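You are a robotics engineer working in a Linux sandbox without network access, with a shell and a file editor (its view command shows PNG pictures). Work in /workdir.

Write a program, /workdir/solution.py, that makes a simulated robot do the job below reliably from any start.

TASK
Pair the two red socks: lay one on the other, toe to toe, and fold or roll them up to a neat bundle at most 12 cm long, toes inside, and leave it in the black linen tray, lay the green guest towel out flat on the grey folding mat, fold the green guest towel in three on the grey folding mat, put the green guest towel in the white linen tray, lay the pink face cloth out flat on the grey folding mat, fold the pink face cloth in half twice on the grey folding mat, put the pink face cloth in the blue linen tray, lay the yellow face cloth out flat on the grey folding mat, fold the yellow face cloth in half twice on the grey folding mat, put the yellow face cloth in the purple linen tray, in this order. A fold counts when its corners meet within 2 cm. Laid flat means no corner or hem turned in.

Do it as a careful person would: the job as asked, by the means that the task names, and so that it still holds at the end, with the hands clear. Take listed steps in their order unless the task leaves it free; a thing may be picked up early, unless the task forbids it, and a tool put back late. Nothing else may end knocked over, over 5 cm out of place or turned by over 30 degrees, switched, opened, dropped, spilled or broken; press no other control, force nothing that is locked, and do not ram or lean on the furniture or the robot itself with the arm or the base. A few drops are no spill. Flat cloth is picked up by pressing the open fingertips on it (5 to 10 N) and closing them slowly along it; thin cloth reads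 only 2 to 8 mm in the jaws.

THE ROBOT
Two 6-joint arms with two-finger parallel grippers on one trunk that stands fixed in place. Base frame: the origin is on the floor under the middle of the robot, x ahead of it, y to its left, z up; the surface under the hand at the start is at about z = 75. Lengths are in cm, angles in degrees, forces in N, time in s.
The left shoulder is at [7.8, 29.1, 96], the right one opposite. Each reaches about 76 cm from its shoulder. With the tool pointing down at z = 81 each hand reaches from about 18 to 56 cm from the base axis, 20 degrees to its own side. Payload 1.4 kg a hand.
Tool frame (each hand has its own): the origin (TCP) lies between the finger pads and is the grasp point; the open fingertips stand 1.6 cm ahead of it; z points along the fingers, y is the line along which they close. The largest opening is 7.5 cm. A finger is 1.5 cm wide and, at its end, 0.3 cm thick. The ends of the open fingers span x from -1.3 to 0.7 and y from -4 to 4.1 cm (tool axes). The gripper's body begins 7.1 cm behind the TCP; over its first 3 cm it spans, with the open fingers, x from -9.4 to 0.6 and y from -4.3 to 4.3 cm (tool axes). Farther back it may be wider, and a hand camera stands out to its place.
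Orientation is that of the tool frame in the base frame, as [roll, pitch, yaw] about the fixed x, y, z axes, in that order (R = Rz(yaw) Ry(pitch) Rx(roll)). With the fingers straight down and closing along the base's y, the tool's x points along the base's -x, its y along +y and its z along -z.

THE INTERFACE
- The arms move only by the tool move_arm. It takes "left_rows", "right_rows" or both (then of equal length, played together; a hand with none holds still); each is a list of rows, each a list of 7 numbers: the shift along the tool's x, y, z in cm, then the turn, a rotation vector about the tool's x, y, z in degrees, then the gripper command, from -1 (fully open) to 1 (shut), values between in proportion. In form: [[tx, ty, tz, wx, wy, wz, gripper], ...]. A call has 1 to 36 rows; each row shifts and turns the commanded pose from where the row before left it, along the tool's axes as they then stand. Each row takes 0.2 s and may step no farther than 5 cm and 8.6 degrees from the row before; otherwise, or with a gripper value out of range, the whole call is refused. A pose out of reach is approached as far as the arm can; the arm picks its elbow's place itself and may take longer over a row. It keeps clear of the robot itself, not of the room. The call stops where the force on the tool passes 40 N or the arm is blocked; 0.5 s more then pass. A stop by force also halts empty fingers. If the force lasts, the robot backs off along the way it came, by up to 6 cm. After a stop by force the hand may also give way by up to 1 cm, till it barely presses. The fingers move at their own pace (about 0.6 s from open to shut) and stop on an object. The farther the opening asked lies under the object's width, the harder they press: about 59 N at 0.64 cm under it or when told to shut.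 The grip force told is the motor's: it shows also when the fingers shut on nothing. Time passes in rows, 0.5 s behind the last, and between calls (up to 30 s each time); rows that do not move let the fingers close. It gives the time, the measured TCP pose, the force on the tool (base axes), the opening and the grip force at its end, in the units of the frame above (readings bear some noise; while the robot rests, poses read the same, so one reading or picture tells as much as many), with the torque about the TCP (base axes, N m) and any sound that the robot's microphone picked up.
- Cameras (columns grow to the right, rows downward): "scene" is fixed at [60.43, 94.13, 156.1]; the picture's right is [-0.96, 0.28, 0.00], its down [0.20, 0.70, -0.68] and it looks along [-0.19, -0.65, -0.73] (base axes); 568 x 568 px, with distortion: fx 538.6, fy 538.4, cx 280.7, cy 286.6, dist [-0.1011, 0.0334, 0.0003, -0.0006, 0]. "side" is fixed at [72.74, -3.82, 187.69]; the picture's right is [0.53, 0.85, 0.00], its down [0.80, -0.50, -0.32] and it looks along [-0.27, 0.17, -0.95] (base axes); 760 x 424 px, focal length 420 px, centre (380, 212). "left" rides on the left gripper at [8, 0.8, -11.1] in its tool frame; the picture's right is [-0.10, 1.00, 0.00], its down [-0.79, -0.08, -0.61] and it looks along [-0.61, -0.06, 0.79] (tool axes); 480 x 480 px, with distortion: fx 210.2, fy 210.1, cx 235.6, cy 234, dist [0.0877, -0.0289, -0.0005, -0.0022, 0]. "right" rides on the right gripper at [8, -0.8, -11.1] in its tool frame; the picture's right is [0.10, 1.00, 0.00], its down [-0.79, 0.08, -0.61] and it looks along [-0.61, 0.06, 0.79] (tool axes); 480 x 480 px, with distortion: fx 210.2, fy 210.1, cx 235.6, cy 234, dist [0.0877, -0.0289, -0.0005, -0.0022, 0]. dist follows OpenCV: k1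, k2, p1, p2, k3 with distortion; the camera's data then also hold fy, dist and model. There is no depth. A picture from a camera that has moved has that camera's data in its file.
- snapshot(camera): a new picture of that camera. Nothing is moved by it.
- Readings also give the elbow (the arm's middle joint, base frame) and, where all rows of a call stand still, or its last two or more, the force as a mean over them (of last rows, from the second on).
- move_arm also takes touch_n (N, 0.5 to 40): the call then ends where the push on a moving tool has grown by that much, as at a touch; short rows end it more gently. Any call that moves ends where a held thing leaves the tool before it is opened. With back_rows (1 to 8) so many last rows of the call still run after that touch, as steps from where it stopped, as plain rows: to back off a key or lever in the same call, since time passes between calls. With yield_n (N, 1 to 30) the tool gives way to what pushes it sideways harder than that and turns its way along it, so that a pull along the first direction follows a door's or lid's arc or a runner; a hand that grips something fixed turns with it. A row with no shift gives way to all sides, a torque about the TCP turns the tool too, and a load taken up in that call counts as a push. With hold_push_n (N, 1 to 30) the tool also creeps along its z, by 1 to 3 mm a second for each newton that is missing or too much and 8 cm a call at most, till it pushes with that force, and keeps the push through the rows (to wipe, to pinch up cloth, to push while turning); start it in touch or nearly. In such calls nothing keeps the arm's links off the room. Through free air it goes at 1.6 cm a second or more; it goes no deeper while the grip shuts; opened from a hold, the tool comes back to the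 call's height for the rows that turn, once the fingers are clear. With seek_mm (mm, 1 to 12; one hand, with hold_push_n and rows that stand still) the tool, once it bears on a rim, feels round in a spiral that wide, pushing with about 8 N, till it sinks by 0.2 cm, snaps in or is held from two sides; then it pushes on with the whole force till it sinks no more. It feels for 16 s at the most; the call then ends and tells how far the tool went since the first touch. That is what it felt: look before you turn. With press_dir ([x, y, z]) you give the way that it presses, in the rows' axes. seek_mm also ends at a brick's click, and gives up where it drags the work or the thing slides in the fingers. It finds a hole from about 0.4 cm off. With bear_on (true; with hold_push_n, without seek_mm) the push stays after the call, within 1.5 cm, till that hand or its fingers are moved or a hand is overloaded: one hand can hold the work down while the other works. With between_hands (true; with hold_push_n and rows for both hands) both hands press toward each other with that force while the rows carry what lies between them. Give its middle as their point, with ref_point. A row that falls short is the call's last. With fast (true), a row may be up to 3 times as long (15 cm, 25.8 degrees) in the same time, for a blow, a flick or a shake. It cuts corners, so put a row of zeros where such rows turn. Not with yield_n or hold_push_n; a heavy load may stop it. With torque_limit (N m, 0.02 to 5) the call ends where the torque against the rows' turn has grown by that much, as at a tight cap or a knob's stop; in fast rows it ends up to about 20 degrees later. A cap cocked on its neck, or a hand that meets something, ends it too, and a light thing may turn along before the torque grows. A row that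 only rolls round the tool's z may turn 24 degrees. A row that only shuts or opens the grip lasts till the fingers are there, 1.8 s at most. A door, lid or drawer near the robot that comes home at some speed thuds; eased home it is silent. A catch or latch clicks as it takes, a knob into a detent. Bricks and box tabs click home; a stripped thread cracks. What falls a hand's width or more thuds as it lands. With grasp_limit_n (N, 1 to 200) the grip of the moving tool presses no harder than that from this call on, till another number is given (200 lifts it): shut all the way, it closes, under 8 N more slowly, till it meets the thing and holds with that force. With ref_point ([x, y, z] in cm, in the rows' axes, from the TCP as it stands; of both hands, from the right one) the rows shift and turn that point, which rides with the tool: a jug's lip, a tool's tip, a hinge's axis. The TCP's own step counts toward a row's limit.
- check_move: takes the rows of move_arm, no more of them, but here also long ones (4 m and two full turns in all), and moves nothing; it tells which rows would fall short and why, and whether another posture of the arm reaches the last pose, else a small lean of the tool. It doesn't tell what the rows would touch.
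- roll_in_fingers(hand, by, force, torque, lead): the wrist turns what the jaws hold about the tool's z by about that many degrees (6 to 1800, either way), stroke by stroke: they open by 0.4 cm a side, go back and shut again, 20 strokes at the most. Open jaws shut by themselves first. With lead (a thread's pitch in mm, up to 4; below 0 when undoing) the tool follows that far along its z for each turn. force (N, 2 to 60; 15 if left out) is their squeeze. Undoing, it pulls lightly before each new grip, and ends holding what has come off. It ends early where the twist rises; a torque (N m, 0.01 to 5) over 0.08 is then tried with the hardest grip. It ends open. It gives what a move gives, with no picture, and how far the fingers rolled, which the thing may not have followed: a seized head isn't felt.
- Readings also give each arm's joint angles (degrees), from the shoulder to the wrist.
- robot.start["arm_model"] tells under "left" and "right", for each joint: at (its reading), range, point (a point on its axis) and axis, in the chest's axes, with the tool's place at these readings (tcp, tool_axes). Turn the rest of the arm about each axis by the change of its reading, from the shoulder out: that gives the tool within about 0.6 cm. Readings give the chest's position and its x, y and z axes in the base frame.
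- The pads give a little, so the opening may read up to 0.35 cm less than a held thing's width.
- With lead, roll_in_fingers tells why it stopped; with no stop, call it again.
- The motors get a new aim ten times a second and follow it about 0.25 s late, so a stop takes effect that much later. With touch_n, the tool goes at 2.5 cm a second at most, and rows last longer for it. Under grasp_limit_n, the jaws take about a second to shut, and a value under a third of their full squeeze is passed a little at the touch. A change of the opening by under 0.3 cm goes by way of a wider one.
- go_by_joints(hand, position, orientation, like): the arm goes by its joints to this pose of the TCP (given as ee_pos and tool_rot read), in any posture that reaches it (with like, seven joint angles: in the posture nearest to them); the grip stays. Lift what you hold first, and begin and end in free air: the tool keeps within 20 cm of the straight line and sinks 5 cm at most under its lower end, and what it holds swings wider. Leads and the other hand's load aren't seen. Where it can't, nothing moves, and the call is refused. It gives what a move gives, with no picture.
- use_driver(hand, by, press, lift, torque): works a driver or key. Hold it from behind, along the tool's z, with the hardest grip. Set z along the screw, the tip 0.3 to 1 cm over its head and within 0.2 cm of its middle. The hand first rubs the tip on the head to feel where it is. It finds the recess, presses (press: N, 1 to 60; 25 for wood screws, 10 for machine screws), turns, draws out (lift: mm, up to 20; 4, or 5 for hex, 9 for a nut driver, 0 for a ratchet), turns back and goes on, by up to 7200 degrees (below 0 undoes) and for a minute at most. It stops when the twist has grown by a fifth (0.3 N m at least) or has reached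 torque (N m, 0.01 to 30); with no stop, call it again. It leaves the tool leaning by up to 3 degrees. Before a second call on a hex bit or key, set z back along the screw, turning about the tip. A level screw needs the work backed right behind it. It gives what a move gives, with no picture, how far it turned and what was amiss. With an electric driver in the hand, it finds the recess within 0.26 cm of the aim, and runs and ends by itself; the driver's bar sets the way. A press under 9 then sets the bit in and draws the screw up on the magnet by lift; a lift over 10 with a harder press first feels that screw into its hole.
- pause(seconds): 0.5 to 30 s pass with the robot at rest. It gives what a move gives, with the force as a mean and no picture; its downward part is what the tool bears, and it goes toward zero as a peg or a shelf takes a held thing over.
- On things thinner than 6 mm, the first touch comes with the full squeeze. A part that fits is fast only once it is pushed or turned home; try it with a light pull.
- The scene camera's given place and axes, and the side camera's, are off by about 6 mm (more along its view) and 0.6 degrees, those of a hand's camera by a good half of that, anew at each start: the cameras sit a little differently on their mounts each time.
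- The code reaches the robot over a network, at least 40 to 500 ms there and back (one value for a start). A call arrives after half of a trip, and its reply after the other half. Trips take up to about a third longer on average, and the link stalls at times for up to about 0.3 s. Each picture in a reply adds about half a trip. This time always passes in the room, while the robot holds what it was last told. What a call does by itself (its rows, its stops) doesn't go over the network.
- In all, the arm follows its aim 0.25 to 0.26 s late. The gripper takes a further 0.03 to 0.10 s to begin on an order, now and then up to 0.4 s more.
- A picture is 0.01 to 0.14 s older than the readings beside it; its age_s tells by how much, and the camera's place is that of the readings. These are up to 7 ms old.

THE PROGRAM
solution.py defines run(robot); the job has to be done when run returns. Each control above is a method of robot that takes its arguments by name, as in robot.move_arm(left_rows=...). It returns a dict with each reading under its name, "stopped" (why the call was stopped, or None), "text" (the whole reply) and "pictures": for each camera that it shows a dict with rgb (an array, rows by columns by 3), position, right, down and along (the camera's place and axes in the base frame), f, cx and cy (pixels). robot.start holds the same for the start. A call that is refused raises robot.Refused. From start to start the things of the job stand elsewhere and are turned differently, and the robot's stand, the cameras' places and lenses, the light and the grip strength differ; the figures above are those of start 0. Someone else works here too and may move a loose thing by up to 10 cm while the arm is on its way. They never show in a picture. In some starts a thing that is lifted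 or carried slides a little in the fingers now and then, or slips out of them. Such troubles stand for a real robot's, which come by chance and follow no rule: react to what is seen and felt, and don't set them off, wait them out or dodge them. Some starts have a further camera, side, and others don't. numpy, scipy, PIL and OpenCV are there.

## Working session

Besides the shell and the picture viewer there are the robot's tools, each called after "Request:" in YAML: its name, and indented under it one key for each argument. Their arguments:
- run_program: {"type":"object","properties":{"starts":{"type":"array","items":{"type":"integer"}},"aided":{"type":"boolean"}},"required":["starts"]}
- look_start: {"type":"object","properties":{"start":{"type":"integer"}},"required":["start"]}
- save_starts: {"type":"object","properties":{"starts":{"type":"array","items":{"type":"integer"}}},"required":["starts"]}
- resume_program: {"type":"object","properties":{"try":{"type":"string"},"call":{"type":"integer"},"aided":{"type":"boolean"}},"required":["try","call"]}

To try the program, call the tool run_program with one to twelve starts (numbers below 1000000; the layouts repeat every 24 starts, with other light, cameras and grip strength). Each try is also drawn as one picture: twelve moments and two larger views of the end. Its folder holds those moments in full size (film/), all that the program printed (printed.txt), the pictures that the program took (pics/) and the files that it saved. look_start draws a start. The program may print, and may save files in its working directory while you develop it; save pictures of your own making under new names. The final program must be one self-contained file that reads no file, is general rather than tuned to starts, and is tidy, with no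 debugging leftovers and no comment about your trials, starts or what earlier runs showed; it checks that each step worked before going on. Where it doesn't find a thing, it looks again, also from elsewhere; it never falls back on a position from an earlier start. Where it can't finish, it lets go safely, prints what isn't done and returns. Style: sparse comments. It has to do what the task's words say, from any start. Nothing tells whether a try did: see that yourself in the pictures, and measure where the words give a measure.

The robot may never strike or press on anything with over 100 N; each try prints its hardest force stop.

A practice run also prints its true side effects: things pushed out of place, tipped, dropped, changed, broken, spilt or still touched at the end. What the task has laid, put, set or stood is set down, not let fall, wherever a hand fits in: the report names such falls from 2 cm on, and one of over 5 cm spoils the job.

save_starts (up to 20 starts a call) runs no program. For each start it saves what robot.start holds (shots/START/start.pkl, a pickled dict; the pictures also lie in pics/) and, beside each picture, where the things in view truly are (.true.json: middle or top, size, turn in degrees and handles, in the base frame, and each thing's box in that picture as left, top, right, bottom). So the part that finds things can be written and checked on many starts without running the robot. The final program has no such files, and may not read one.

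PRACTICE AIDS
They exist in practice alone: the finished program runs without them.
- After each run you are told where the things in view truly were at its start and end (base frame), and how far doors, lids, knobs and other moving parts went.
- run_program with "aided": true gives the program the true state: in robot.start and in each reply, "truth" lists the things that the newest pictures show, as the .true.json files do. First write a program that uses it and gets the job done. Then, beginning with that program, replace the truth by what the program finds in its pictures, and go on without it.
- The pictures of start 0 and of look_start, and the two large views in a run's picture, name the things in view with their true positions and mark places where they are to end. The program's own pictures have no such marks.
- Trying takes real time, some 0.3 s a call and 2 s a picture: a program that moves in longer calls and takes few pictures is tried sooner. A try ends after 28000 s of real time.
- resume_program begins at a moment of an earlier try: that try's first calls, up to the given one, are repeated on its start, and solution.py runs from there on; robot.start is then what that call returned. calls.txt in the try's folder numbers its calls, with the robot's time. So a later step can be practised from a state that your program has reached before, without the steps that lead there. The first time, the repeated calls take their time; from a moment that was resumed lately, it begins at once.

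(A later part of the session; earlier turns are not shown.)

```bash
cd /workdir; cat src/e_see.py; cat src/f_hands.py
```

```text
# ---------------------------------------------------------------- shapes

CLOTH_Z = 75.7
STEP = 0.25  # spacing of an outline's points


def cross(a, b):
    return a[..., 0] * b[..., 1] - a[..., 1] * b[..., 0]


def line_through(pts):
    mid = pts.mean(0)
    along = np.linalg.svd(pts - mid, full_matrices=False)[2][0]
    return mid, along * (1 if along @ (pts[-1] - pts[0]) >= 0 else -1)


def meeting(a, b):
    return a[0] + a[1] * cross(b[0] - a[0], b[1]) / (cross(a[1], b[1]) + 1e-9)


def likeness(ch, colour):
    """1 at the colour, -1 at any other; cloth says nothing about the mat or tray under it."""
    own = TINT_TABLE[TINT_NAMES.index("grey" if colour in GREYS else colour)]
    ways = [own - t for t in TINT_TABLE if (t != own).any()]
    like = np.clip(np.min([1 + (ch[..., :2] - own) @ w * (2 / (w @ w)) for w in ways], 0), -1, 1)
    if colour in GREYS:
        like = np.minimum(like, np.interp(ch[..., 2], *GREYS[colour]))
    if colour in CLOTH_COLOURS:
        return like
    return like * ~np.isin(nearest_tint(ch)[0], [TINT_NAMES.index(name) for name in CLOTH_COLOURS])


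class Patch:
    """A square of the table from above: over 0 where it has the colour, under 0 where not, 0 where unseen."""

    def __init__(self, views, colour, centre, half, z=CLOTH_Z, cell=0.2):
        self.origin, self.cell, self.views, self.colour, self.z = centre - half, cell, views, colour, z
        grid = raised(self.origin + cell * np.indices((round(2 * half / cell) + 1,) * 2).transpose(1, 2, 0), z)
        total, shade, weight = np.zeros((3,) + grid.shape[:2])
        for view in views:
            uv = view.project(grid)
            ch = sample(view.ch, uv)
            w = (sample(view.free, uv) > 0.99) * (view.K[0, 0] * (view.pos[2] - z) / ((grid - view.pos) ** 2).sum(-1)) ** 6
            total, shade, weight = total + w * likeness(ch, colour), shade + w * ch[..., 2], weight + w
        self.seen = weight > 0
        self.value, self.shade = ((a / np.maximum(weight, 1e-12)).astype(np.float32) for a in (total, shade))

    def at(self, pts, layer=None):
        return sample(self.value if layer is None else layer, ((pts - self.origin) / self.cell)[..., ::-1])

    def outlines(self, least=12.0):
        """The pieces of that colour, largest first."""
        disc = cv2.getStructuringElement(cv2.MORPH_ELLIPSE, (3, 3))
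        mask = cv2.morphologyEx((cv2.GaussianBlur(self.value, (0, 0), 0.6) > 0.02).astype(np.uint8), cv2.MORPH_OPEN, disc)
        labels, count = ndimage.label(mask)
        sizes = np.bincount(labels.ravel())[1:] * self.cell ** 2
        return [Outline(self, ndimage.binary_fill_holes(labels == k + 1)) for k in np.argsort(-sizes) if sizes[k] > least]

    def fit_rectangle(self, size, yaws, middle=0.15):
        """Score up to 1, centre and yaw of the rectangle whose border parts the colour best from the rest."""
        n, best = math.ceil((math.hypot(*size) / 2 + 2) / self.cell), (-2.0,)
        grid = self.cell * (np.indices((2 * n + 1,) * 2).transpose(1, 2, 0) - n)
        for yaw in yaws:
            out = (np.abs(grid @ rot([0, 0, yaw])[:2, :2]) - np.divide(size, 2)).max(-1)
            kernel = np.interp(out, (-2.5, -1.5, -0.2, 0.2, 1.2, 2.0), (middle, 1, 1, -1, -1, 0)).astype(np.float32)
            score = cv2.filter2D(self.value, -1, kernel / np.abs(kernel).sum(), borderType=cv2.BORDER_CONSTANT)
            place = self.origin + self.cell * np.array(np.unravel_index(score.argmax(), score.shape))
            best = max(best, (float(score.max()), place, yaw), key=lambda b: b[0])
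        return best

    def shift_to(self, close, point, radius=4.5, reach=3.0):
        """How far what lies around `point` has moved in a closer look, and how much is then left unexplained."""
        around = np.mgrid[-radius:radius + 0.1:0.3, -radius:radius + 0.1:0.3].reshape(2, -1).T
        around = around[np.linalg.norm(around, axis=1) < radius] + point
        shifts = np.mgrid[-reach:reach + 0.01:0.15, -reach:reach + 0.01:0.15].reshape(2, -1).T
        now, before = np.clip(2 * close.at(around), -1, 1), np.clip(2 * self.at(around - shifts[:, None]), -1, 1)
        off = (np.abs(now) * (now - before) ** 2).sum(1) / (4 * np.abs(now).sum() + 1e-6)
        k = (off + 0.006 * (shifts ** 2).sum(1)).argmin()
        return shifts[k], off[k]


class Corner:
    """A point where an outline turns sharply outward."""

    def __init__(self, outline, i):
        P = np.roll(outline.pts, -i, 0)
        lines = [line_through(side) for side in (P[-3:-13:-1], P[3:13])]
        apex = meeting(*lines)
        self.point = P[0] + (apex - P[0]) * min(1.0, 0.3 / (norm(apex - P[0]) + 1e-6))
        self.out = heading(lines[1][1]) + (heading(lines[0][1]) - heading(lines[1][1])) % 360 / 2 + 180
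        self.angle = (heading(P[-6] - P[0]) - heading(P[6] - P[0])) % 360
        self.run = min(STEP * int(np.argmax(np.r_[np.abs(cross(way[3:60] - mid, along)) > 0.5, True]))
                       for way, (mid, along) in zip((P[::-1], P), lines))
        near = outline.cells[np.linalg.norm(outline.cells - self.point, axis=1) < 3.5]
        near = near[outline.distance(near) > 0.4]
        self.ripple = float(outline.patch.at(near, outline.patch.shade).std()) if len(near) > 6 else 0.3

    def chance(self, expected):
        """Of being one of the cloth's own corners: those are sharp, smooth, straight-sided and where they were left."""
        off = min((norm(self.point - p) for p in expected), default=99.0)
        odds = (3.06 * math.exp(-(off / 3) ** 2) - 1.75 * np.clip(self.angle - 92, 0, 70) / 20
                - 0.87 * math.log(self.ripple + 0.02) + 1.06 * math.log(self.run + 1) - 1.7)
        return 1 / (1 + math.exp(-odds))


class Outline:
    """The border of a piece, counter-clockwise."""

    def __init__(self, patch, mask):
        self.patch, self.cells = patch, patch.origin + patch.cell * np.argwhere(mask)
        self.area, self.centre = len(self.cells) * patch.cell ** 2, self.cells.mean(0)
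        hidden = np.pad(~patch.seen, 1, constant_values=True)
        self.hidden = patch.origin + patch.cell * np.argwhere(mask & ndimage.binary_dilation(hidden, iterations=2)[1:-1, 1:-1])
        ring = max(cv2.findContours(mask.astype(np.uint8), cv2.RETR_EXTERNAL, cv2.CHAIN_APPROX_NONE)[0], key=len)
        ring = ndimage.gaussian_filter1d(patch.origin + patch.cell * ring[:, 0, ::-1], 1.0, axis=0, mode="wrap")
        ring = ring[::1 if cross(ring, np.roll(ring, -1, 0)).sum() > 0 else -1]
        ring = np.r_[ring, ring[:1]]
        run = np.r_[0, np.cumsum(np.linalg.norm(np.diff(ring, axis=0), axis=1))]
        marks = np.linspace(0, run[-1], max(48, round(run[-1] / STEP)), endpoint=False)
        self.pts = np.stack([np.interp(marks, run, ring[:, k]) for k in range(2)], 1)

    def corners(self):
        P, turn = self.pts, 0
        for k in (4, 9):
            a, b = P - np.roll(P, k, 0), np.roll(P, -k, 0) - P
            turn = turn + np.degrees(np.arctan2(cross(a, b), (a * b).sum(1))) / 2
        peaks = np.flatnonzero((turn == ndimage.maximum_filter1d(turn, 13, mode="wrap")) & (turn > 30))
        return [Corner(self, i) for i in peaks]

    def distance(self, pts):
        return np.linalg.norm(np.asarray(pts)[..., None, :] - self.pts, axis=-1).min(-1)

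    def length(self):
        return max(cv2.minAreaRect(self.pts.astype(np.float32))[1])

    def quad(self):
        """The four straight sides that fit best, as corners counter-clockwise."""
        (x, y), size, yaw = cv2.minAreaRect(self.pts.astype(np.float32))
        corners = rectangle(vec(x, y), yaw, size)
        for reach in (2.0, 0.7):
            lines = []
            for a, b in zip(corners, np.roll(corners, -1, 0)):
                along, rel = unit(b - a), self.pts - a
                t = rel @ along / (norm(b - a) + 1e-6)
                near = (t > 0.08) & (t < 0.92) & (np.abs(cross(along, rel)) < reach)
                line = line_through(self.pts[near][np.argsort(t[near])]) if near.sum() > 0.4 * norm(b - a) / STEP > 2 else None
                lines.append(line or (a, along))
            corners = np.array([meeting(lines[k - 1], lines[k]) for k in range(4)])
        return corners

    def misfit(self, corners):
        """How far the outline strays from a polygon."""
        return float(self.distance(np.linspace(corners, np.roll(corners, -1, 0), 25, endpoint=False)).max())


def sides(corners):
    return np.linalg.norm(np.roll(corners, -1, 0) - corners, axis=1)


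def outward(corners):
    """The outward normal of each side."""
    return (np.roll(corners, -1, 0) - corners)[:, ::-1] * [1, -1] / sides(corners)[:, None]


def side_facing(corners, way):
    return int((outward(corners) @ way).argmax())


def off_square(corners, size):
    """How far a quad's sides and diagonals are from those of a rectangle of that size."""
    lengths = min(np.abs(np.roll(sides(corners), k) - np.tile(size, 2)).max() for k in (0, 1))
    return max(lengths, abs(norm(corners[0] - corners[2]) - norm(corners[1] - corners[3])) / 2)


class Sock:
    """A flat sock: the middles of toe, bend and cuff, and the ways that foot and leg point."""

    def __init__(self, outline):
        self.outline, P, cells = outline, outline.pts, outline.cells
        span = np.linalg.norm(P[:, None] - P, axis=-1)
        i, j = np.unravel_index(span.argmax(), span.shape)
        chord, mid = unit(P[j] - P[i]), (P[i] + P[j]) / 2
        limbs = [cells[s * (cells - mid) @ chord > 2.5] for s in (1, -1)]
        for _ in range(2):
            lines = [line_through(limb) for limb in limbs]
            lines = [(m, way * np.sign(way @ (m - mid))) for m, way in lines]
            self.bend = meeting(*lines) if abs(cross(lines[0][1], lines[1][1])) > 0.25 else outline.centre
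            limbs = [cells[(cells - self.bend) @ way > 3] for _, way in lines]
        ends = []
        for limb, (m, way) in zip(limbs, lines):
            t = (limb - m) @ way
            last = limb[t > t.max() - 3].mean(0)
            ends.append(((t > t.max() - 1.3).sum(), last + way * (t.max() - (last - m) @ way), way))
        (_, self.toe, self.foot), (_, self.cuff, self.leg) = sorted(ends, key=lambda e: e[0])
        self.length = norm(self.toe - self.bend) + norm(self.cuff - self.bend)


class Tray:
    def __init__(self, colour, size):
        self.colour, self.size, self.centre, self.yaw = colour, size, None, 0.0

    def locate(self, views, centre, half):
        """Score, centre and yaw; only the tray's footprint has its colour at the heights of both rim and table."""
        rim, foot = (Patch(views, self.colour, centre, half, z, 0.5 if half > 40 else 0.25) for z in (RIM_Z, TABLE_Z + 0.3))
        rim.value = np.minimum(rim.value, foot.value)
        rim.value[:max(0, round((PLATE[0] - rim.origin[0]) / rim.cell))] = 0
        yaw = rim.fit_rectangle(self.size, range(-90, 90, 6) if self.size[0] != self.size[1] else range(-45, 45, 6))[2]
        return rim.fit_rectangle(self.size, yaw + np.arange(-4, 5.0))

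    def update(self, views, least=0.3):
        """Looks for the tray around its last place; False if it isn't seen there."""
        score, *place = self.locate(views, self.centre, max(self.size) / 2 + 13)
        if score > least:
            self.centre, self.yaw = place
        return score > least

    def corners(self, grow=0.0):
        return rectangle(self.centre, self.yaw, np.add(self.size, 2 * grow))

    def beyond(self, pts):
        """How far points lie outside the rim; below 0 inside."""
        return (np.abs((pts - self.centre) @ rot([0, 0, self.yaw])[:2, :2]) - np.divide(self.size, 2)).max(-1)
# ---------------------------------------------------------------- handling cloth

HOVER = 4.0
EMPTY_GAP = 0.09
TRAY_SIZES = {"black": (16.0, 16.0), "white": (30.0, 17.2), "blue": (15.8, 15.8), "purple": (15.8, 15.8)}


def spaced(points, step=7.0):
    """The polyline after its first point, with no leg longer than `step`."""
    return [p for a, b in zip(points, points[1:]) for p in np.linspace(a, b, math.ceil(norm(b - a) / step + 1e-6) + 1)[1:]]


class Spot:
    """Where to pinch: one finger lands on `point`, the other `opening` farther toward the heading `out`, which may be
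    missed by `give` degrees. The cloth there is to go to `ends`, turned by `turn`, and flipped if `over`."""

    def __init__(self, point, out, give=15, opening=3.6, ends=None, turn=0.0, over=False, height=0.2, dip=4.0):
        self.point, self.out, self.give, self.opening = point, out, give, opening
        self.ends, self.turn, self.over = point if ends is None else ends, turn, over
        self.height, self.dip = height, dip

    def spin(self, out):
        """How far a hand that closed along `out` has to turn."""
        return self.turn - (out - self.out) * (2 if self.over else 1)

    def choices(self, hand, crowding):
        """Fingertip places, axes, costs and closing headings; the outer finger dips to get under the cloth's edge."""
        off, side, lean = (a.ravel() for a in np.meshgrid(
            np.linspace(-self.give, self.give, 2 * math.ceil(self.give / 12) + 1), (90, -90),
            (0, 7, -7, 14, -14, 21, -21, 27, 32, 37, 41)))
        out = self.out + off
        yaw, ways = out + side, np.c_[np.cos(np.radians(out)), np.sin(np.radians(out))]
        twist = wrap(yaw - heading(self.point - arm_base(hand)))
        later = twist + self.spin(out) + heading(self.point - arm_base(hand)) - heading(self.ends - arm_base(hand))
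        cost = (0.5 * (off / max(self.give, 12)) ** 2 + (lean / 35) ** 2 + (twist / 200) ** 2
                + (np.maximum(np.abs(later) - 95, 0) / 40) ** 2
                + np.maximum(crowding(self.point + 0 * ways), crowding(self.point + self.opening * ways)))
        return raised(self.point + ways * self.opening / 2, MAT_Z), tipped(-ways, self.dip) @ tool_frame(yaw, lean), cost, out


class Grip:
    """How a hand takes hold of a spot."""

    def __init__(self, spot, tip, axes, out):
        self.spot, self.tip, self.axes, self.out = spot, tip, axes, out
        self.ends, self.yaw = spot.ends, heading(-perp(axes[:2, 1]))

    def turned(self, share):
        """Upright axes after that share of the turn that the spot asks for."""
        return tool_frame(self.yaw + share * self.spot.spin(self.out))


class Hands(Rig):
    """Looks at cloth and trays, pinches cloth and lets it go."""

    def __init__(self, robot):
        super().__init__(robot)
        self.trays = {colour: Tray(colour, size) for colour, size in TRAY_SIZES.items()}
        self.looks, self.other_cloth, self.missed = {h: 0 for h in HANDS}, [], []

    def on_mat(self, x, y):
        return self.world.x[:2] + toward(self.world.x[2]) * x + toward(self.world.x[2] + 90) * y

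    def overhang(self, pts):
        rel = (pts - self.world.x[:2]) @ rot([0, 0, self.world.x[2]])[:2, :2]
        return (np.abs(rel) - np.array(MAT_SIZE) / 2).max(-1)

    def found_trays(self):
        return [tray for tray in self.trays.values() if tray.centre is not None]

    def tray_room(self, pts):
        return np.min([np.full(len(pts), 99.0)] + [tray.beyond(pts) for tray in self.found_trays()], 0)

    def crowding(self, pts):
        """The cost of putting a finger down at these places."""
        on_cloth = np.any([np.zeros(len(pts))] + [patch.at(pts) > 0.2 for patch in self.other_cloth], 0)
        return BLOCKED * (np.abs(self.tray_room(pts)) < 1.5) + 6.0 * on_cloth

    # looking

    def get_bearings(self):
        """Finds the mat, which the cameras are set by, and the trays."""
        pictures = self.robot.start["pictures"]
        if self.world.find_mat([self.mask_arms(View("scene", pictures["scene"]))]) < 0.25:
            self.travel({})
            pictures = {name: self.robot.snapshot(camera=name)["pictures"][name] for name in ("scene",) + HANDS}
            if self.world.find_mat([self.mask_arms(View(*item)) for item in pictures.items()]) < 0.12:
                raise Failed("can't find the grey folding mat")
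        views = [self.view_of(name, pictures[name], tips=name in HANDS) for name in ("scene",) + HANDS]
        for tray in self.trays.values():
            self.spot_tray(tray, views[:1])

    def viewpoint(self, pts):
        """The hand and pose that show these places best."""
        yaw, lean, z = (a.ravel() for a in np.meshgrid(np.arange(-150, 151, 15.0), (0, 6, 12, 19, 27, 36), (104, 101, 97)))
        Rs, ahead = tool_frame(yaw, lean), np.c_[np.cos(np.radians(yaw)), np.sin(np.radians(yaw))]
        camera = Rs @ vec(8, 0, -11.1 - TIP)
        near, far = ((z - TIP + camera[:, 2] - MAT_Z) * np.tan(np.radians(lean + a)) for a in (-7, 28))
        across = ahead[:, ::-1] * [-1, 1]
        u, v = ahead @ pts.T, across @ pts.T
        place = (ahead * (u.max(1) + u.min(1) - near - far)[:, None] + across * (v.max(1) + v.min(1))[:, None]) / 2
        tips = np.c_[place - camera[:, :2], z - TIP]
        cost = 0.25 * np.maximum(np.ptp(u, axis=1) - (far - near), 0) + (lean / 20) ** 2 + (104 - z) / 20
        options = []
        for h in HANDS:
            turn = np.degrees(np.arccos(np.clip(((Rs * self.aim(h)[1]).sum((1, 2)) - 1) / 2, -1, 1)))
            effort = turn / 300 + np.linalg.norm(tips - self.aim(h)[0], axis=1) / 120
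            total, chosen = self.choose({h: (tips, Rs, cost + effort)})
            options.append((total, h, tip_pose(tips[chosen[h]], Rs[chosen[h]])))
        return min(options, key=lambda o: o[0])[1:]

    def view_over(self, pts):
        hand, pose = self.viewpoint(pts)
        self.travel({hand: pose})
        self.looks[hand] += 1
        return self.look(hand, tips=self.looks[hand] < 3 and self.gap(hand) > 7.3)

    def sweep(self):
        """Ever more views of the table: the fixed camera's, then those of the hands from above."""
        views = [self.look("scene")]
        yield views
        for shift in ((0, 0), (26, 18), (26, -18), (0, -34), (0, 42), (30, 40)):
            views.append(self.view_over(rectangle(self.on_mat(*shift), 0, (26, 36))))
            yield views

    def spot_tray(self, tray, views):
        score, *place = tray.locate(views, self.on_mat(12, 25), 42)
        if score > 0.2:
            tray.centre, tray.yaw = place
        return score > 0.2

    def find_tray(self, colour):
        tray, views = self.trays[colour], self.sweep()
        while True:
            for _ in range(2 * (tray.centre is not None)):
                before, view = tray.centre, self.view_over(tray.corners(3))
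                seen = tray.update([view])
                self.robot.keep("tray", [view]); self.robot.say("tray", colour, seen, tray.centre, tray.yaw, self.robot.tray_error(tray))  #DEV
                if not seen:
                    break
                if norm(tray.centre - before) < 5:
                    return tray
            if not any(self.spot_tray(tray, more) for more in views):
                raise Failed(f"can't find the {colour} linen tray")

    def search(self, colour):
        """Pieces of that colour anywhere on the table."""
        middle = self.on_mat(8, 8)
        for views in self.sweep():
            found = [o for o in Patch(views, colour, middle, 58, CLOTH_Z + 1, 0.5).outlines(20)
                     if 12 < o.centre[0] < 82 and o.centre[1] < middle[1] + 52]
            if found:
                return found
        raise Failed(f"can't find anything {colour}")

    def survey(self, colour, around=None, z=CLOTH_Z):
        """Whole outlines of the pieces of that colour, looked for first around the given places."""
        for attempt in range(3):
            if around is None or attempt:
                found = self.search(colour)
                around = np.concatenate([o.pts for o in found if o.area > 0.3 * found[0].area])
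            views, centre, focus = [], (around.max(0) + around.min(0)) / 2, around
            for _ in range(3):
                views.append(self.view_over(focus))
                found = Patch(views, colour, centre, 40, z).outlines()
                found = [o for o in found if o.area > 0.25 * found[0].area and o.distance(around).min() < 20]
                hidden = [o.hidden for o in found if len(o.hidden) > 3]
                if not hidden:
                    break
                focus = np.concatenate([h + d for h in hidden for d in rectangle(vec(0, 0), 0, (10, 10))])
            if found:
                self.other_cloth = [Patch(views, c, centre, 40, CLOTH_Z, 0.5) for c in CLOTH_COLOURS if c != colour]
                for tray in self.found_trays():
                    if tray.beyond(found[0].pts).min() < 8:
                        tray.update(views, 0.4)
                self.robot.keep(colour, views, found)  #DEV
                return found
        raise Failed(f"can't get a look at anything {colour}")

    # pinching

    def misses(self, point):
        return sum(norm(point - p) < 4.5 for p in self.missed)

    def plan_pinch(self, spots):
        """The cost, and each hand's grip."""
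        choices = {h: spot.choices(h, self.crowding) for h, spot in spots.items()}
        cost, chosen = self.choose({h: c[:3] for h, c in choices.items()}, rise=HOVER)
        return cost, {h: Grip(spots[h], choices[h][0][i], choices[h][1][i], choices[h][3][i]) for h, i in chosen.items()}

    def pinch(self, outline, grips, hover=HOVER):
        """Takes the grips after a close look at each. False, with open hands, if the cloth has moved or is missed."""
        if self.travel({h: tip_pose(g.tip + hover * UP, g.axes) for h, g in grips.items()}):
            self.missed += [g.spot.point for g in grips.values()]
            return False
        downs, patch = {}, outline.patch
        for h, g in grips.items():
            close = Patch([self.look(h, own=False)], patch.colour, g.tip[:2], 8, patch.z)
            shift, off = patch.shift_to(close, g.tip[:2])
            self.robot.keep("close", close.views); self.robot.say("close", h, shift, off, "yaw/lean", g.yaw, math.degrees(math.acos(min(1, -g.axes[2, 2]))))  #DEV
            if off > 0.15 or norm(shift) > 2.7:
                return False
            self.command[h], g.ends = self.reading(h), g.spot.ends + shift * g.spot.over
            downs[h] = [(*tip_pose(g.tip + at(shift, z), g.axes), jaws(g.spot.opening))
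                        for z in g.spot.height + (hover - g.spot.height) * vec(0.75, 0.47, 0.2, 0)]
        if not self.play(downs):
            self.robot.say("down", *[x for h in grips for x in (self.tip(h), self.force(h))])  #DEV
            self.hold_still({h: [self.grip[h]] * 3 + [(self.grip[h] + SHUT) / 2, SHUT, SHUT] for h in grips}, hold_push_n=7.0)
            for h, g in grips.items():
                p = self.reading(h)[0]
                self.command[h], g.tip = (at((p + self.command[h][0]) / 2, p[2] - 0.4), self.command[h][1]), self.tip(h)
            self.robot.pinched(grips)  #DEV
            if self.holding(grips):
                self.missed = []
                return True
        self.missed += [g.spot.point for h, g in grips.items() if not self.holding([h])]
        self.let_go(grips)
        return False

    def holding(self, hands):
        return all(self.grip[h] > 0.9 and self.gap(h) > EMPTY_GAP for h in hands)

    def let_go(self, hands, opening=3.0, away=(0.0, 0.0), rise=5.0):
        aims = {h: self.aim(h) for h in hands}
        ways = self.route({h: [(p + TIP * R[:, 2] + at(np.multiply(away, min(1, 2 * t)), rise * t), R) for t in (0.2, 0.55, 1)]
                           for h, (p, R) in aims.items()})[1]
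        grips = {h: min(self.grip[h], jaws(opening + self.gap(h) * (self.grip[h] > 0.9))) for h in hands}
        self.play({h: [(*pose, grips[h]) for pose in [aims[h]] + ways[h]] for h in hands}, onward=True)

    def stand_down(self):
        """Sets down whatever is still held and takes the hands out of the way."""
        for h in HANDS:
            if self.holding([h]):
                way = spaced([self.tip(h), at(self.on_mat(0, 12 * SIDE[h]), CRUISE_Z + 5), at(self.on_mat(0, 12 * SIDE[h]), MAT_Z + 2)])
                self.carry({h: [(p, self.aim(h)[1]) for p in way]})
            if self.tip(h)[2] < CRUISE_Z - 3:
                self.let_go([h])
        self.travel({})
```

```bash
cd /workdir; cat src/g_cloth.py; cat src/h_fold.py
```

```text
# ---------------------------------------------------------------- laying out

CORNER_BITE = 3.0  # from a corner's tip to the inner finger


class Linen:
    def __init__(self, colour, kind, size, tray):
        self.colour, self.name, self.size, self.tray = colour, f"{colour} {kind}", size, tray
        self.diagonal = math.hypot(*size)


class Spreader(Hands):
    """Opens crumpled cloth and lays it flat on the mat."""

    def corner_spot(self, corner, give, **more):
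        bite = CORNER_BITE + 0.8 * self.misses(corner.point)
        return Spot(corner.point - bite * toward(corner.out), corner.out, give, bite + 0.6, dip=self.robot.vary("dip", 2.0, 5.0), **more)

    def pair_spots(self, left, right):
        """Spots for two corners, with the turn that brings each to point outward when the cloth is laid."""
        spots, turn = {}, wrap(self.world.x[2] + 90 - heading(left.point - right.point))
        for h, c in zip(HANDS, (left, right)):
            out = wrap(SIDE[h] * (c.out + turn) - 90) + 90
            twist = SIDE[h] * ((125 if out > 60 else -55) - out)
            spots[h] = self.corner_spot(c, 40, ends=self.on_mat(0, 12 * SIDE[h]), turn=turn + twist)
        return spots

    def any_hold(self, outline):
        """Grips for one hand wherever the piece can be reached."""
        inner = outline.cells[::max(1, len(outline.cells) // 40)]
        spots = [Spot(p, heading(p - outline.centre), 90, 4.5, height=1.0, dip=0.0) for p in inner[outline.distance(inner) > 1.0]]
        plans = [(*self.plan_pinch({h: s}), s.point) for s in spots for h in HANDS]
        cost, grips, _ = min(plans, key=lambda p: p[0] + 3 * self.misses(p[2]) - norm(p[2] - outline.centre) / 10,
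                             default=(BLOCKED, None, None))
        if cost >= BLOCKED:
            raise Failed(f"can't reach the {outline.patch.colour} cloth")
        return grips

    def next_hold(self, linen, outline, expected, spent, pairs):
        """The grips, for one hand or two, that promise to open the cloth most; `spent` places were just held together."""
        (long, short), options = linen.size, []
        rated = [(c, c.chance(expected) * 0.5 ** self.misses(c.point)) for c in outline.corners()]
        self.robot.oracle(linen, rated, expected)  #DEV
        for i, (a, chance) in enumerate(rated):
            worth = 0.12 * chance + 0.001 * norm(a.point - outline.centre) * 0.5 ** self.misses(a.point)
            options += [(worth, {h: self.corner_spot(a, 60)}) for h in HANDS]
            for b, its_chance in rated[:i * pairs]:
                d = norm(a.point - b.point)
                on_edge = outline.distance(np.linspace(a.point, b.point, 12)).max() < 2.5
                worth = 0.3 if d > long + 1.5 else 1.0 if d > long - 4 and on_edge else 0.45 if d > short + 1.5 else 0.35
                if long > short + 5 and d < short + 1.5:
                    worth = 0.05 if on_edge and d > short - 4 else 0.2
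                if all(any(norm(c.point - p) < 4 for p in spent) for c in (a, b)):
                    worth *= 0.3
                if d > 12:
                    options += [(worth * chance * its_chance, self.pair_spots(*pair)) for pair in ((a, b), (b, a))]
        best = (0.003, None)
        for worth, spots in sorted(options, key=lambda o: -o[0]):
            if worth <= best[0]:
                break
            cost, grips = self.plan_pinch(spots)
            if len(spots) == 2:
                cost += (wrap(heading(spots["left"].point - spots["right"].point) - 90) / 70) ** 2
            if cost < BLOCKED:
                best = max(best, (worth / (1 + 0.08 * cost), grips), key=lambda o: o[0])
        return best[1] or self.any_hold(outline)

    def drape(self, grips, length, lanes=(0, -3, 3), ways=range(0, 360, 15)):
        """Lets cloth hang from one hand and lays it on the mat, trailing. Returns where its two ends should be."""
        (hand, grip), = grips.items()
        best = (1e9,)
        for way, share, x, y in itertools.product(ways, (1.0, 0.85, 0.7), lanes, (-8, -4, 0, 4, 8)):
            half = toward(way) * share * (length - 2) / 2
            ends = self.on_mat(x, y) + np.array([-half, half])
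            own = np.linalg.norm(ends - arm_base(hand), axis=1)
            both = np.linalg.norm(ends[np.argsort(-ends[:, 1])] - [arm_base(h) for h in HANDS], axis=1)
            beyond = np.r_[self.overhang(ends) + 1, own - 55, 24 - own, both - 52, 23 - ends[:, 0], 2 * (5 - self.tray_room(ends))]
            cost = (np.maximum(beyond, 0).sum() + 14 * (1 - share) + 3 * toward(way)[0] ** 2 + abs(x - lanes[0]) / 3
                    + norm(ends[0] - grip.tip[:2]) / 40)
            best = min(best, (cost, way, ends), key=lambda o: o[0])
        _, way, (tail, head) = best
        facing = heading(head - arm_base(hand)) + wrap(way + 90 - heading(head - arm_base(hand)), 180)
        top = at(tail - 2 * toward(way), MAT_Z + length - 1)
        up = spaced([grip.tip, grip.tip + 5 * UP, at(grip.tip + 0.2 * (top - grip.tip), MAT_Z + 18), top])
        down = spaced([top, at(head - 2 * toward(way), MAT_Z + 2.5), at(head, MAT_Z + 1.2)])
        twist = wrap(facing - heading(head - arm_base(hand))) - wrap(grip.yaw - heading(grip.tip[:2] - arm_base(hand)))
        frames = [tool_frame(heading(p[:2] - arm_base(hand)) + wrap(grip.yaw - heading(grip.tip[:2] - arm_base(hand))) + t * twist)
                  for p, t in zip(up, np.linspace(0, 1, len(up)))]
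        self.carry({hand: list(zip(up + down, frames + [tool_frame(facing)] * len(down)))}, 4.5)
        self.let_go(grips)
        return [head + 2 * toward(way), tail]

    def berth(self, span, depth, far=False):
        """Where on the mat to set down the middle between two hands that hold the near or the far edge."""
        room = max(0.0, (MAT_SIZE[1] - span) / 2 - 3.7)
        x, y = (3.3 if span > 30 else 1.5) + (depth / 2 - 2) * (1 if far else -1), np.clip(-self.world.x[1], -room, room)
        while y > -room - max(2.3, span / 2 - 16) and self.tray_room(self.on_mat(x, y + span / 2)[None])[0] < 3:
            y -= 0.5
        return at(self.on_mat(x, y), MAT_Z + 0.9)

    def spread(self, grips, width, depth, taut=True, far=False):
        """Lifts cloth with both hands, may draw it taut, and lays it down trailing. Returns where the held corners lie."""
        tips, behind = np.array([grips[h].tip for h in HANDS]), at(toward(self.world.x[2] + 180 * far), 0)
        start, angle = tips.mean(0), heading(tips[0] - tips[1])
        span, turn = norm(tips[0] - tips[1]) - (1.0 if taut else 0.2), wrap(self.world.x[2] + 90 - angle)
        top = self.berth(max(span, width - 4), depth, far) + behind * (depth + 0.5 - 4 * far) + UP * (depth - 0.5)

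        def abreast(middles, spans, shares):
            spans, shares = (np.broadcast_to(a, len(middles)) for a in (spans, shares))
            return {h: [(m + at(toward(angle + t * turn), 0) * s * SIDE[h] / 2, grips[h].turned(t))
                        for m, s, t in zip(middles, spans, shares)] for h in HANDS}

        up = spaced([start, start + 4 * UP, at(start + 0.3 * (top - start), MAT_Z + 16), top], 6)
        self.carry(abreast(up, span, np.linspace(0, 1, len(up))), 4.5)
        if taut and self.holding(HANDS):
            self.carry(abreast([top] * 3, np.linspace(span, math.hypot(width, depth) - 2, 4)[1:], 1), 1.0, touch_n=5.0)
            span = norm(self.tip("left") - self.tip("right")) - 0.8
        self.robot.say("taut", span, self.gap("left"), self.gap("right"))  #DEV
        end = self.berth(max(span, width - 4), depth, far)
        self.carry(abreast([top] + spaced([top, end + 3 * behind + 1.5 * UP, end], 6), span, 1), 3.5)
        held = [self.tip(h)[:2] + toward(self.world.x[2] + 125 * SIDE[h]) * 2 for h in HANDS if self.holding([h])]
        self.let_go(HANDS)
        return held

    def lies_flat(self, linen, outline, slack):
        quad = outline.quad()
        self.robot.note("flat", linen, outline)  #DEV
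        return (outline.misfit(quad) < 0.85 + slack and off_square(quad, linen.size) < 1.5 + 2 * slack
                and self.overhang(quad).max() < 1.5)

    def lay_out(self, linen, outline=None):
        """Brings the linen flat onto the mat and returns its outline; linen whose outline is given is laid afresh."""
        expected, spent, two_handed, afresh = [], [], 0, outline is not None
        for turn in range(22):
            outline = outline or self.survey(linen.colour, self.world.mat(shrink=3) if turn else None)[0]
            if not afresh and self.lies_flat(linen, outline, np.interp(turn, (6, 20), (0, 0.5))):
                return outline
            self.robot.fresh("dip")  #DEV
            grips = self.next_hold(linen, outline, expected, spent, two_handed < 6)
            self.robot.say("hold", *[x for h, g in grips.items() for x in (h, g.spot.point, g.out, g.spot.turn)])  #DEV
            if not self.pinch(outline, grips):
                outline = self.survey(linen.colour, outline.pts)[0]
                continue
            two_handed, outline, afresh = (two_handed + 1) * (len(grips) == 2), None, False
            expected = self.spread(grips, *linen.size) if two_handed else self.drape(grips, linen.diagonal)
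            spent = expected if two_handed else []
        raise Failed(f"the {linen.name} won't lie flat")
# ---------------------------------------------------------------- folding and putting away

class Untidy(Exception):
    """The piece didn't come out as it should and has to be begun again."""

    def __init__(self, outline):
        self.outline = outline


def cheapest(plans):
    return min(plans, key=lambda plan: plan[0])


def arcs(grips, height, arc, count=9, tilt=0.0):
    """For each grip the way over to where it ends, `height` above the mat."""
    paths = {}
    for h, g in grips.items():
        way = at(g.ends, MAT_Z + height) - g.tip
        paths[h] = [(g.tip + way * (1 - math.cos(t)) / 2 + UP * arc * norm(way) / 2 * math.sin(t),
                     tipped(-unit(way[:2]), tilt * max(0.0, -math.cos(t))) @ g.turned(t / math.pi))
                    for t in np.linspace(0, math.pi, count + 1)[1:]]
    return paths


class Folder(Spreader):
    """Folds linen and lays it into its tray."""

    def edge_spot(self, edge, out, layers, skew=0.0, give=12, **more):
        """A spot on a straight edge; thick edges need a deeper bite and a lower outer finger."""
        bite = self.robot.vary("bite", 1.9, 2.4) + 0.15 * (layers - 1) + 0.5 * self.misses(edge)
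        return Spot(edge - bite * out, heading(out) + skew, give, bite + self.robot.vary("lip", 1.0, 1.6) + 0.15 * (layers - 1),
                    height=0.25 * layers - 0.05, dip=self.robot.vary("dip", 2.0, 5.0) + 2.5 * (layers - 1), **more)

    def plan_over(self, spots):
        """Cost and grips for turning these spots over, with either hand at each."""
        plans = []
        for hands in (HANDS, HANDS[::-1]):
            cost, grips = self.plan_pinch(dict(zip(hands, spots)))
            plans.append((cost if cost >= BLOCKED else cost + self.route(arcs(grips, 1.2, 0.6, 3))[0], grips))
        return cheapest(plans)

    def plan_fold(self, quad, k, share, layers=1, place=None, skew=30):
        """Cost, grips and outward heading for folding side k over by that share of the depth.
        Two hands take its corners, or one hand the `place` along it."""
        (a, b, c, d), out, plans = np.roll(quad, -k, 0), outward(quad)[k], []
        for inset in (2.2, 3.5, 5.0):
            spots, t = [], inset / norm(b - a)
            for t, aslant in ((t, -skew), (1 - t, skew)) if place is None else ((place, 0),):
                edge, goal = a + t * (b - a), d + t * (c - d)
                spot = self.edge_spot(edge, out, layers, aslant, 12 + abs(aslant) / 2, turn=-2 * aslant, over=True)
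                spot.ends = edge + share * (goal - edge) + (edge - spot.point)
                spots.append(spot)
            cost, grips = self.plan_over(spots)
            plans.append((cost + 1.5 * (inset - 2.2), grips, out))
            if not BLOCKED < cost < 2.5 * BLOCKED:
                break
        return cheapest(plans)

    def turn_over(self, outline, grips, height, arc, tilt=0.0, away=0.0):
        if not self.pinch(outline, grips):
            return False
        paths = arcs(grips, height, arc, tilt=tilt)
        self.carry(paths, 2.5)
        self.robot.say("over", *[x for h in grips for x in (self.tip(h) - paths[h][-1][0], self.force(h), self.gap(h))]); self.robot.extra_look(grips)  #DEV
        self.let_go(grips, away=away * unit(sum(g.ends - g.tip[:2] for g in grips.values())))
        return True

    def inspect(self, linen, around, size, layers, stage):
        """The piece's outline, if it is a neat rectangle of that size."""
        outline = self.survey(linen.colour, around, CLOTH_Z + 0.25 * (layers - 1))[0]
        quad = outline.quad()
        neat = outline.misfit(quad) < 1.2 + self.slack and off_square(quad, size) < 1.8 + self.slack
        neat = self.robot.note(stage, linen, outline, neat, size=size)  #DEV
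        if not neat:
            raise Untidy(outline)
        return outline

    def fold(self, linen, outline, plan, layers, sizes, stage):
        """Makes the fold that `plan` finds for the piece's corners. Returns the outline and the way the crease faces."""
        self.robot.fresh()  #DEV
        for _ in range(4):
            cost, grips, crease = plan(outline.quad())
            self.robot.planned(stage, linen, outline, cost, grips, crease)  #DEV
            if cost >= BLOCKED:
                break
            if self.turn_over(outline, grips, self.robot.vary("end", 0.7, 1.3) + 0.25 * layers[1], self.robot.vary("arc", 0.55, 0.8),
                              self.robot.vary("tilt", 0, 25), self.robot.vary("away", 0, 2)):
                return self.inspect(linen, outline.pts, sizes[1], layers[1], stage), crease
            outline = self.inspect(linen, outline.pts, sizes[0], layers[0], "again")
        raise Untidy(outline)

    def fold_in_four(self, linen, outline):
        """Returns the outline, its size and layers, and the sides to lift it by."""
        whole, half, quarter = (np.divide(linen.size, parts) for parts in ((1, 1), (1, 2), (2, 2)))

        def first(quad):
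            plans = [self.plan_fold(quad, k, 1.0, skew=self.robot.vary("skew", 10, 30)) for k in range(4)]
            return min(plans, key=lambda plan: plan[0] - plan[2][0])

        def second(quad):
            ks, place = [(side_facing(quad, crease) + k) % 4 for k in (1, 3)], self.robot.vary("place", 0.5, 0.62)
            plans = [self.plan_fold(quad, k, 1.0, 2, t) for k, t in zip(ks, (place, 1 - place))]
            return min(plans, key=lambda plan: plan[0] + unit(arm_base("left") - quad.mean(0)) @ plan[2])

        outline, crease = self.fold(linen, outline, first, (1, 2), (whole, half), "half")
        outline, spine = self.fold(linen, outline, second, (2, 4), (half, quarter), "quarter")
        self.robot.fresh()  #DEV
        return outline, quarter, 4, [self.robot.vary("by", spine, spine, -spine, crease, names=("spine", "spine", "open", "crease"))]

    def plan_swing(self, quad, k, far):
        """Cost and grips for taking side k by its corners and laying it down as the far or the near side."""
        (a, b), out, goal = np.roll(quad, -k, 0)[:2], outward(quad)[k], self.berth(21, 26, far)[:2]
        turn, inset = wrap(self.world.x[2] + 180 * (not far) - heading(out)), 2.2 * unit(b - a)
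        return (*self.plan_pinch({h: self.edge_spot(edge, out, 2, skew, 30, ends=goal + (0, 10 * SIDE[h]), turn=turn)
                                  for h, edge, skew in zip(HANDS[::-1] if far else HANDS, (a + inset, b - inset), (-20, 20))}), far)

    def swing_round(self, linen, outline, crease, size):
        """Lifts a part-folded piece by its crease and lays it down with the crease across the robot's front."""
        self.robot.fresh()  #DEV
        for _ in range(4):
            quad = outline.quad()
            cost, grips, far = min((self.plan_swing(quad, side_facing(quad, crease), far) for far in (False, True)),
                                   key=lambda plan: plan[0] + 3 * plan[2])
            self.robot.planned("swing", linen, outline, cost, grips, toward(180 * (not far)))  #DEV
            if cost >= BLOCKED:
                break
            if self.pinch(outline, grips):
                self.spread(grips, size[1], size[0], False, far)
                return self.inspect(linen, self.world.mat(shrink=4), size, 2, "swing"), toward(self.world.x[2] + 180 * (not far))
            outline = self.inspect(linen, outline.pts, size, 2, "again")
        raise Untidy(outline)

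    def fold_in_three(self, linen, outline):
        whole, part, third = (np.multiply(linen.size, (share, 1)) for share in (1, 2 / 3, 1 / 3))

        def first(quad):
            return cheapest([self.plan_fold(quad, k, 0.655) for k in np.argsort(sides(quad))[:2]])

        def second(quad):
            return self.plan_fold(quad, side_facing(quad, -crease), 1.0, skew=self.robot.vary("skew", 10, 30) if crease[0] < 0 else 30)

        outline, crease = self.fold(linen, outline, first, (1, 2), (whole, part), "part")
        outline, crease = self.swing_round(linen, outline, crease, part)
        outline, crease = self.fold(linen, outline, second, (2, 3), (part, third), "third")
        self.robot.fresh()  #DEV
        return outline, third, 3, [perp(crease), -perp(crease)]

    def plan_stow(self, quad, handles, layers, tray):
        """Cost, grips and the heading along which to lay the piece into the tray, and how much of it hangs."""
        plans = []
        for k, side in itertools.product([side_facing(quad, way) for way in handles], range(4)):
            (a, b, c, d), out, way = np.roll(quad, -k, 0), outward(quad)[k], tray.yaw + 90 * side
            depth = norm(c + d - a - b) / 2
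            if tray.size[side % 2] < max(tray.size):
                continue
            shortest = wrap(way - heading(out))
            for h, turn in itertools.product(HANDS, (shortest, shortest - math.copysign(360, shortest))):
                spot = self.edge_spot((a + b) / 2, out, layers, turn=turn)
                bite = norm((a + b) / 2 - spot.point)
                spot.ends = tray.centre + toward(way) * (depth / 2 - bite + 0.5)
                if abs(turn) < 230 and norm(spot.ends - arm_base(h)) < 70:
                    cost, grips = self.plan_pinch({h: spot})
                    R, hang = grips[h].turned(1), depth - bite
                    cost += 2 * self.route({h: [(at(spot.ends - toward(way) * hang, MAT_Z + hang + 5), R),
                                                (at(spot.ends, MAT_Z + 1.5), R)]})[0]
                    plans.append((cost + abs(turn) / 180, grips, way, hang))
        return cheapest(plans + [(99.0, None, 0.0, 0.0)])

    def moved_tray(self, hand, tray):
        """How far the tray has been moved and turned, judged from the hand that hovers over it and the fixed camera."""
        centre, yaw = tray.centre, tray.yaw
        views = [self.look(hand), self.look("scene")]
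        seen = tray.update(views)
        self.robot.keep("recheck", views); self.robot.say("recheck", seen, tray.centre - centre, self.robot.tray_error(tray))  #DEV
        if not seen or norm(tray.centre - centre) < 2.5:
            tray.centre, tray.yaw = centre, yaw
        return tray.centre - centre, wrap(tray.yaw - yaw, 90)

    def lay_in(self, grips, tray, way, hang, layers):
        """Peels the piece off the mat, carries it hanging and lays it into the tray, trailing."""
        (h, grip), = grips.items()
        back, top = at(toward(grip.out + 180), 0), MAT_Z + hang + 5.5
        drag, ends = self.robot.vary("drag", 0.0, 1.0) + hang / 25, grip.ends - tray.centre
        up = [grip.tip + (0.85 * back + UP) * hang * t for t in (0.3, 0.6, 0.9)]
        over = spaced([up[-1], at(up[-1], top), at(grip.ends - toward(way) * (hang + drag - 1), top)])
        shares = np.r_[[0] * len(up), np.linspace(0, 1, len(over))]
        self.carry({h: [(p, grip.turned(t)) for p, t in zip(up + over, shares)]}, 3.5)
        _, turn = self.moved_tray(h, tray)
        ahead, R = at(toward(way + turn), 0), rot([0, 0, turn]) @ grip.turned(1)
        end = at(tray.centre, MAT_Z + 0.6 + 0.25 * layers) + rot([0, 0, turn]) @ at(ends, 0)
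        run, fall = ahead * (hang + drag - 1), UP * (hang - 1)
        down = [at(end - run, top)] + [end - run * (1 - t - 0.3 * t * (1 - t)) + fall * (1 - t + 0.3 * t * (1 - t))
                                       for t in np.linspace(0, 1, 6)]
        self.carry({h: [(p, R) for p in down]}, 2.0)
        self.robot.say("in", self.tip(h) - end, self.force(h), self.gap(h)); self.robot.extra_look(grips)  #DEV
        self.let_go(grips, 2.0)

    def stow(self, linen, outline, size, layers, handles):
        tray = self.find_tray(linen.tray)
        for _ in range(4):
            cost, grips, way, hang = self.plan_stow(outline.quad(), handles, layers, tray)
            if cost >= BLOCKED:
                cost, grips, way, hang = self.plan_stow(outline.quad(), handles + [-w for w in handles], layers, tray)
            self.robot.planned("stow", linen, outline, cost, grips, toward(way))  #DEV
            if cost >= 2 * BLOCKED:
                raise Failed(f"can't bring the {linen.name} to the {linen.tray} linen tray")
            if self.pinch(outline, grips):
                self.lay_in(grips, tray, way, hang, layers)
                outline = self.inspect(linen, tray.corners(), size, layers, "stowed")
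                if tray.beyond(outline.pts).max() < 0.5 + self.slack:
                    return
                break
            outline = self.inspect(linen, outline.pts, size, layers, "again")
        raise Untidy(outline)

    def do_linen(self, linen):
        outline = None
        for self.slack in (0.0, 0.0, 0.3, 0.6, 1.0):
            outline = self.lay_out(linen, outline)
            try:
                fold = self.fold_in_three if linen.size[0] > linen.size[1] else self.fold_in_four
                return self.stow(linen, *fold(linen, outline))
            except Untidy as untidy:
                outline = untidy.outline
        raise Failed(f"the {linen.name} won't fold neatly")
```

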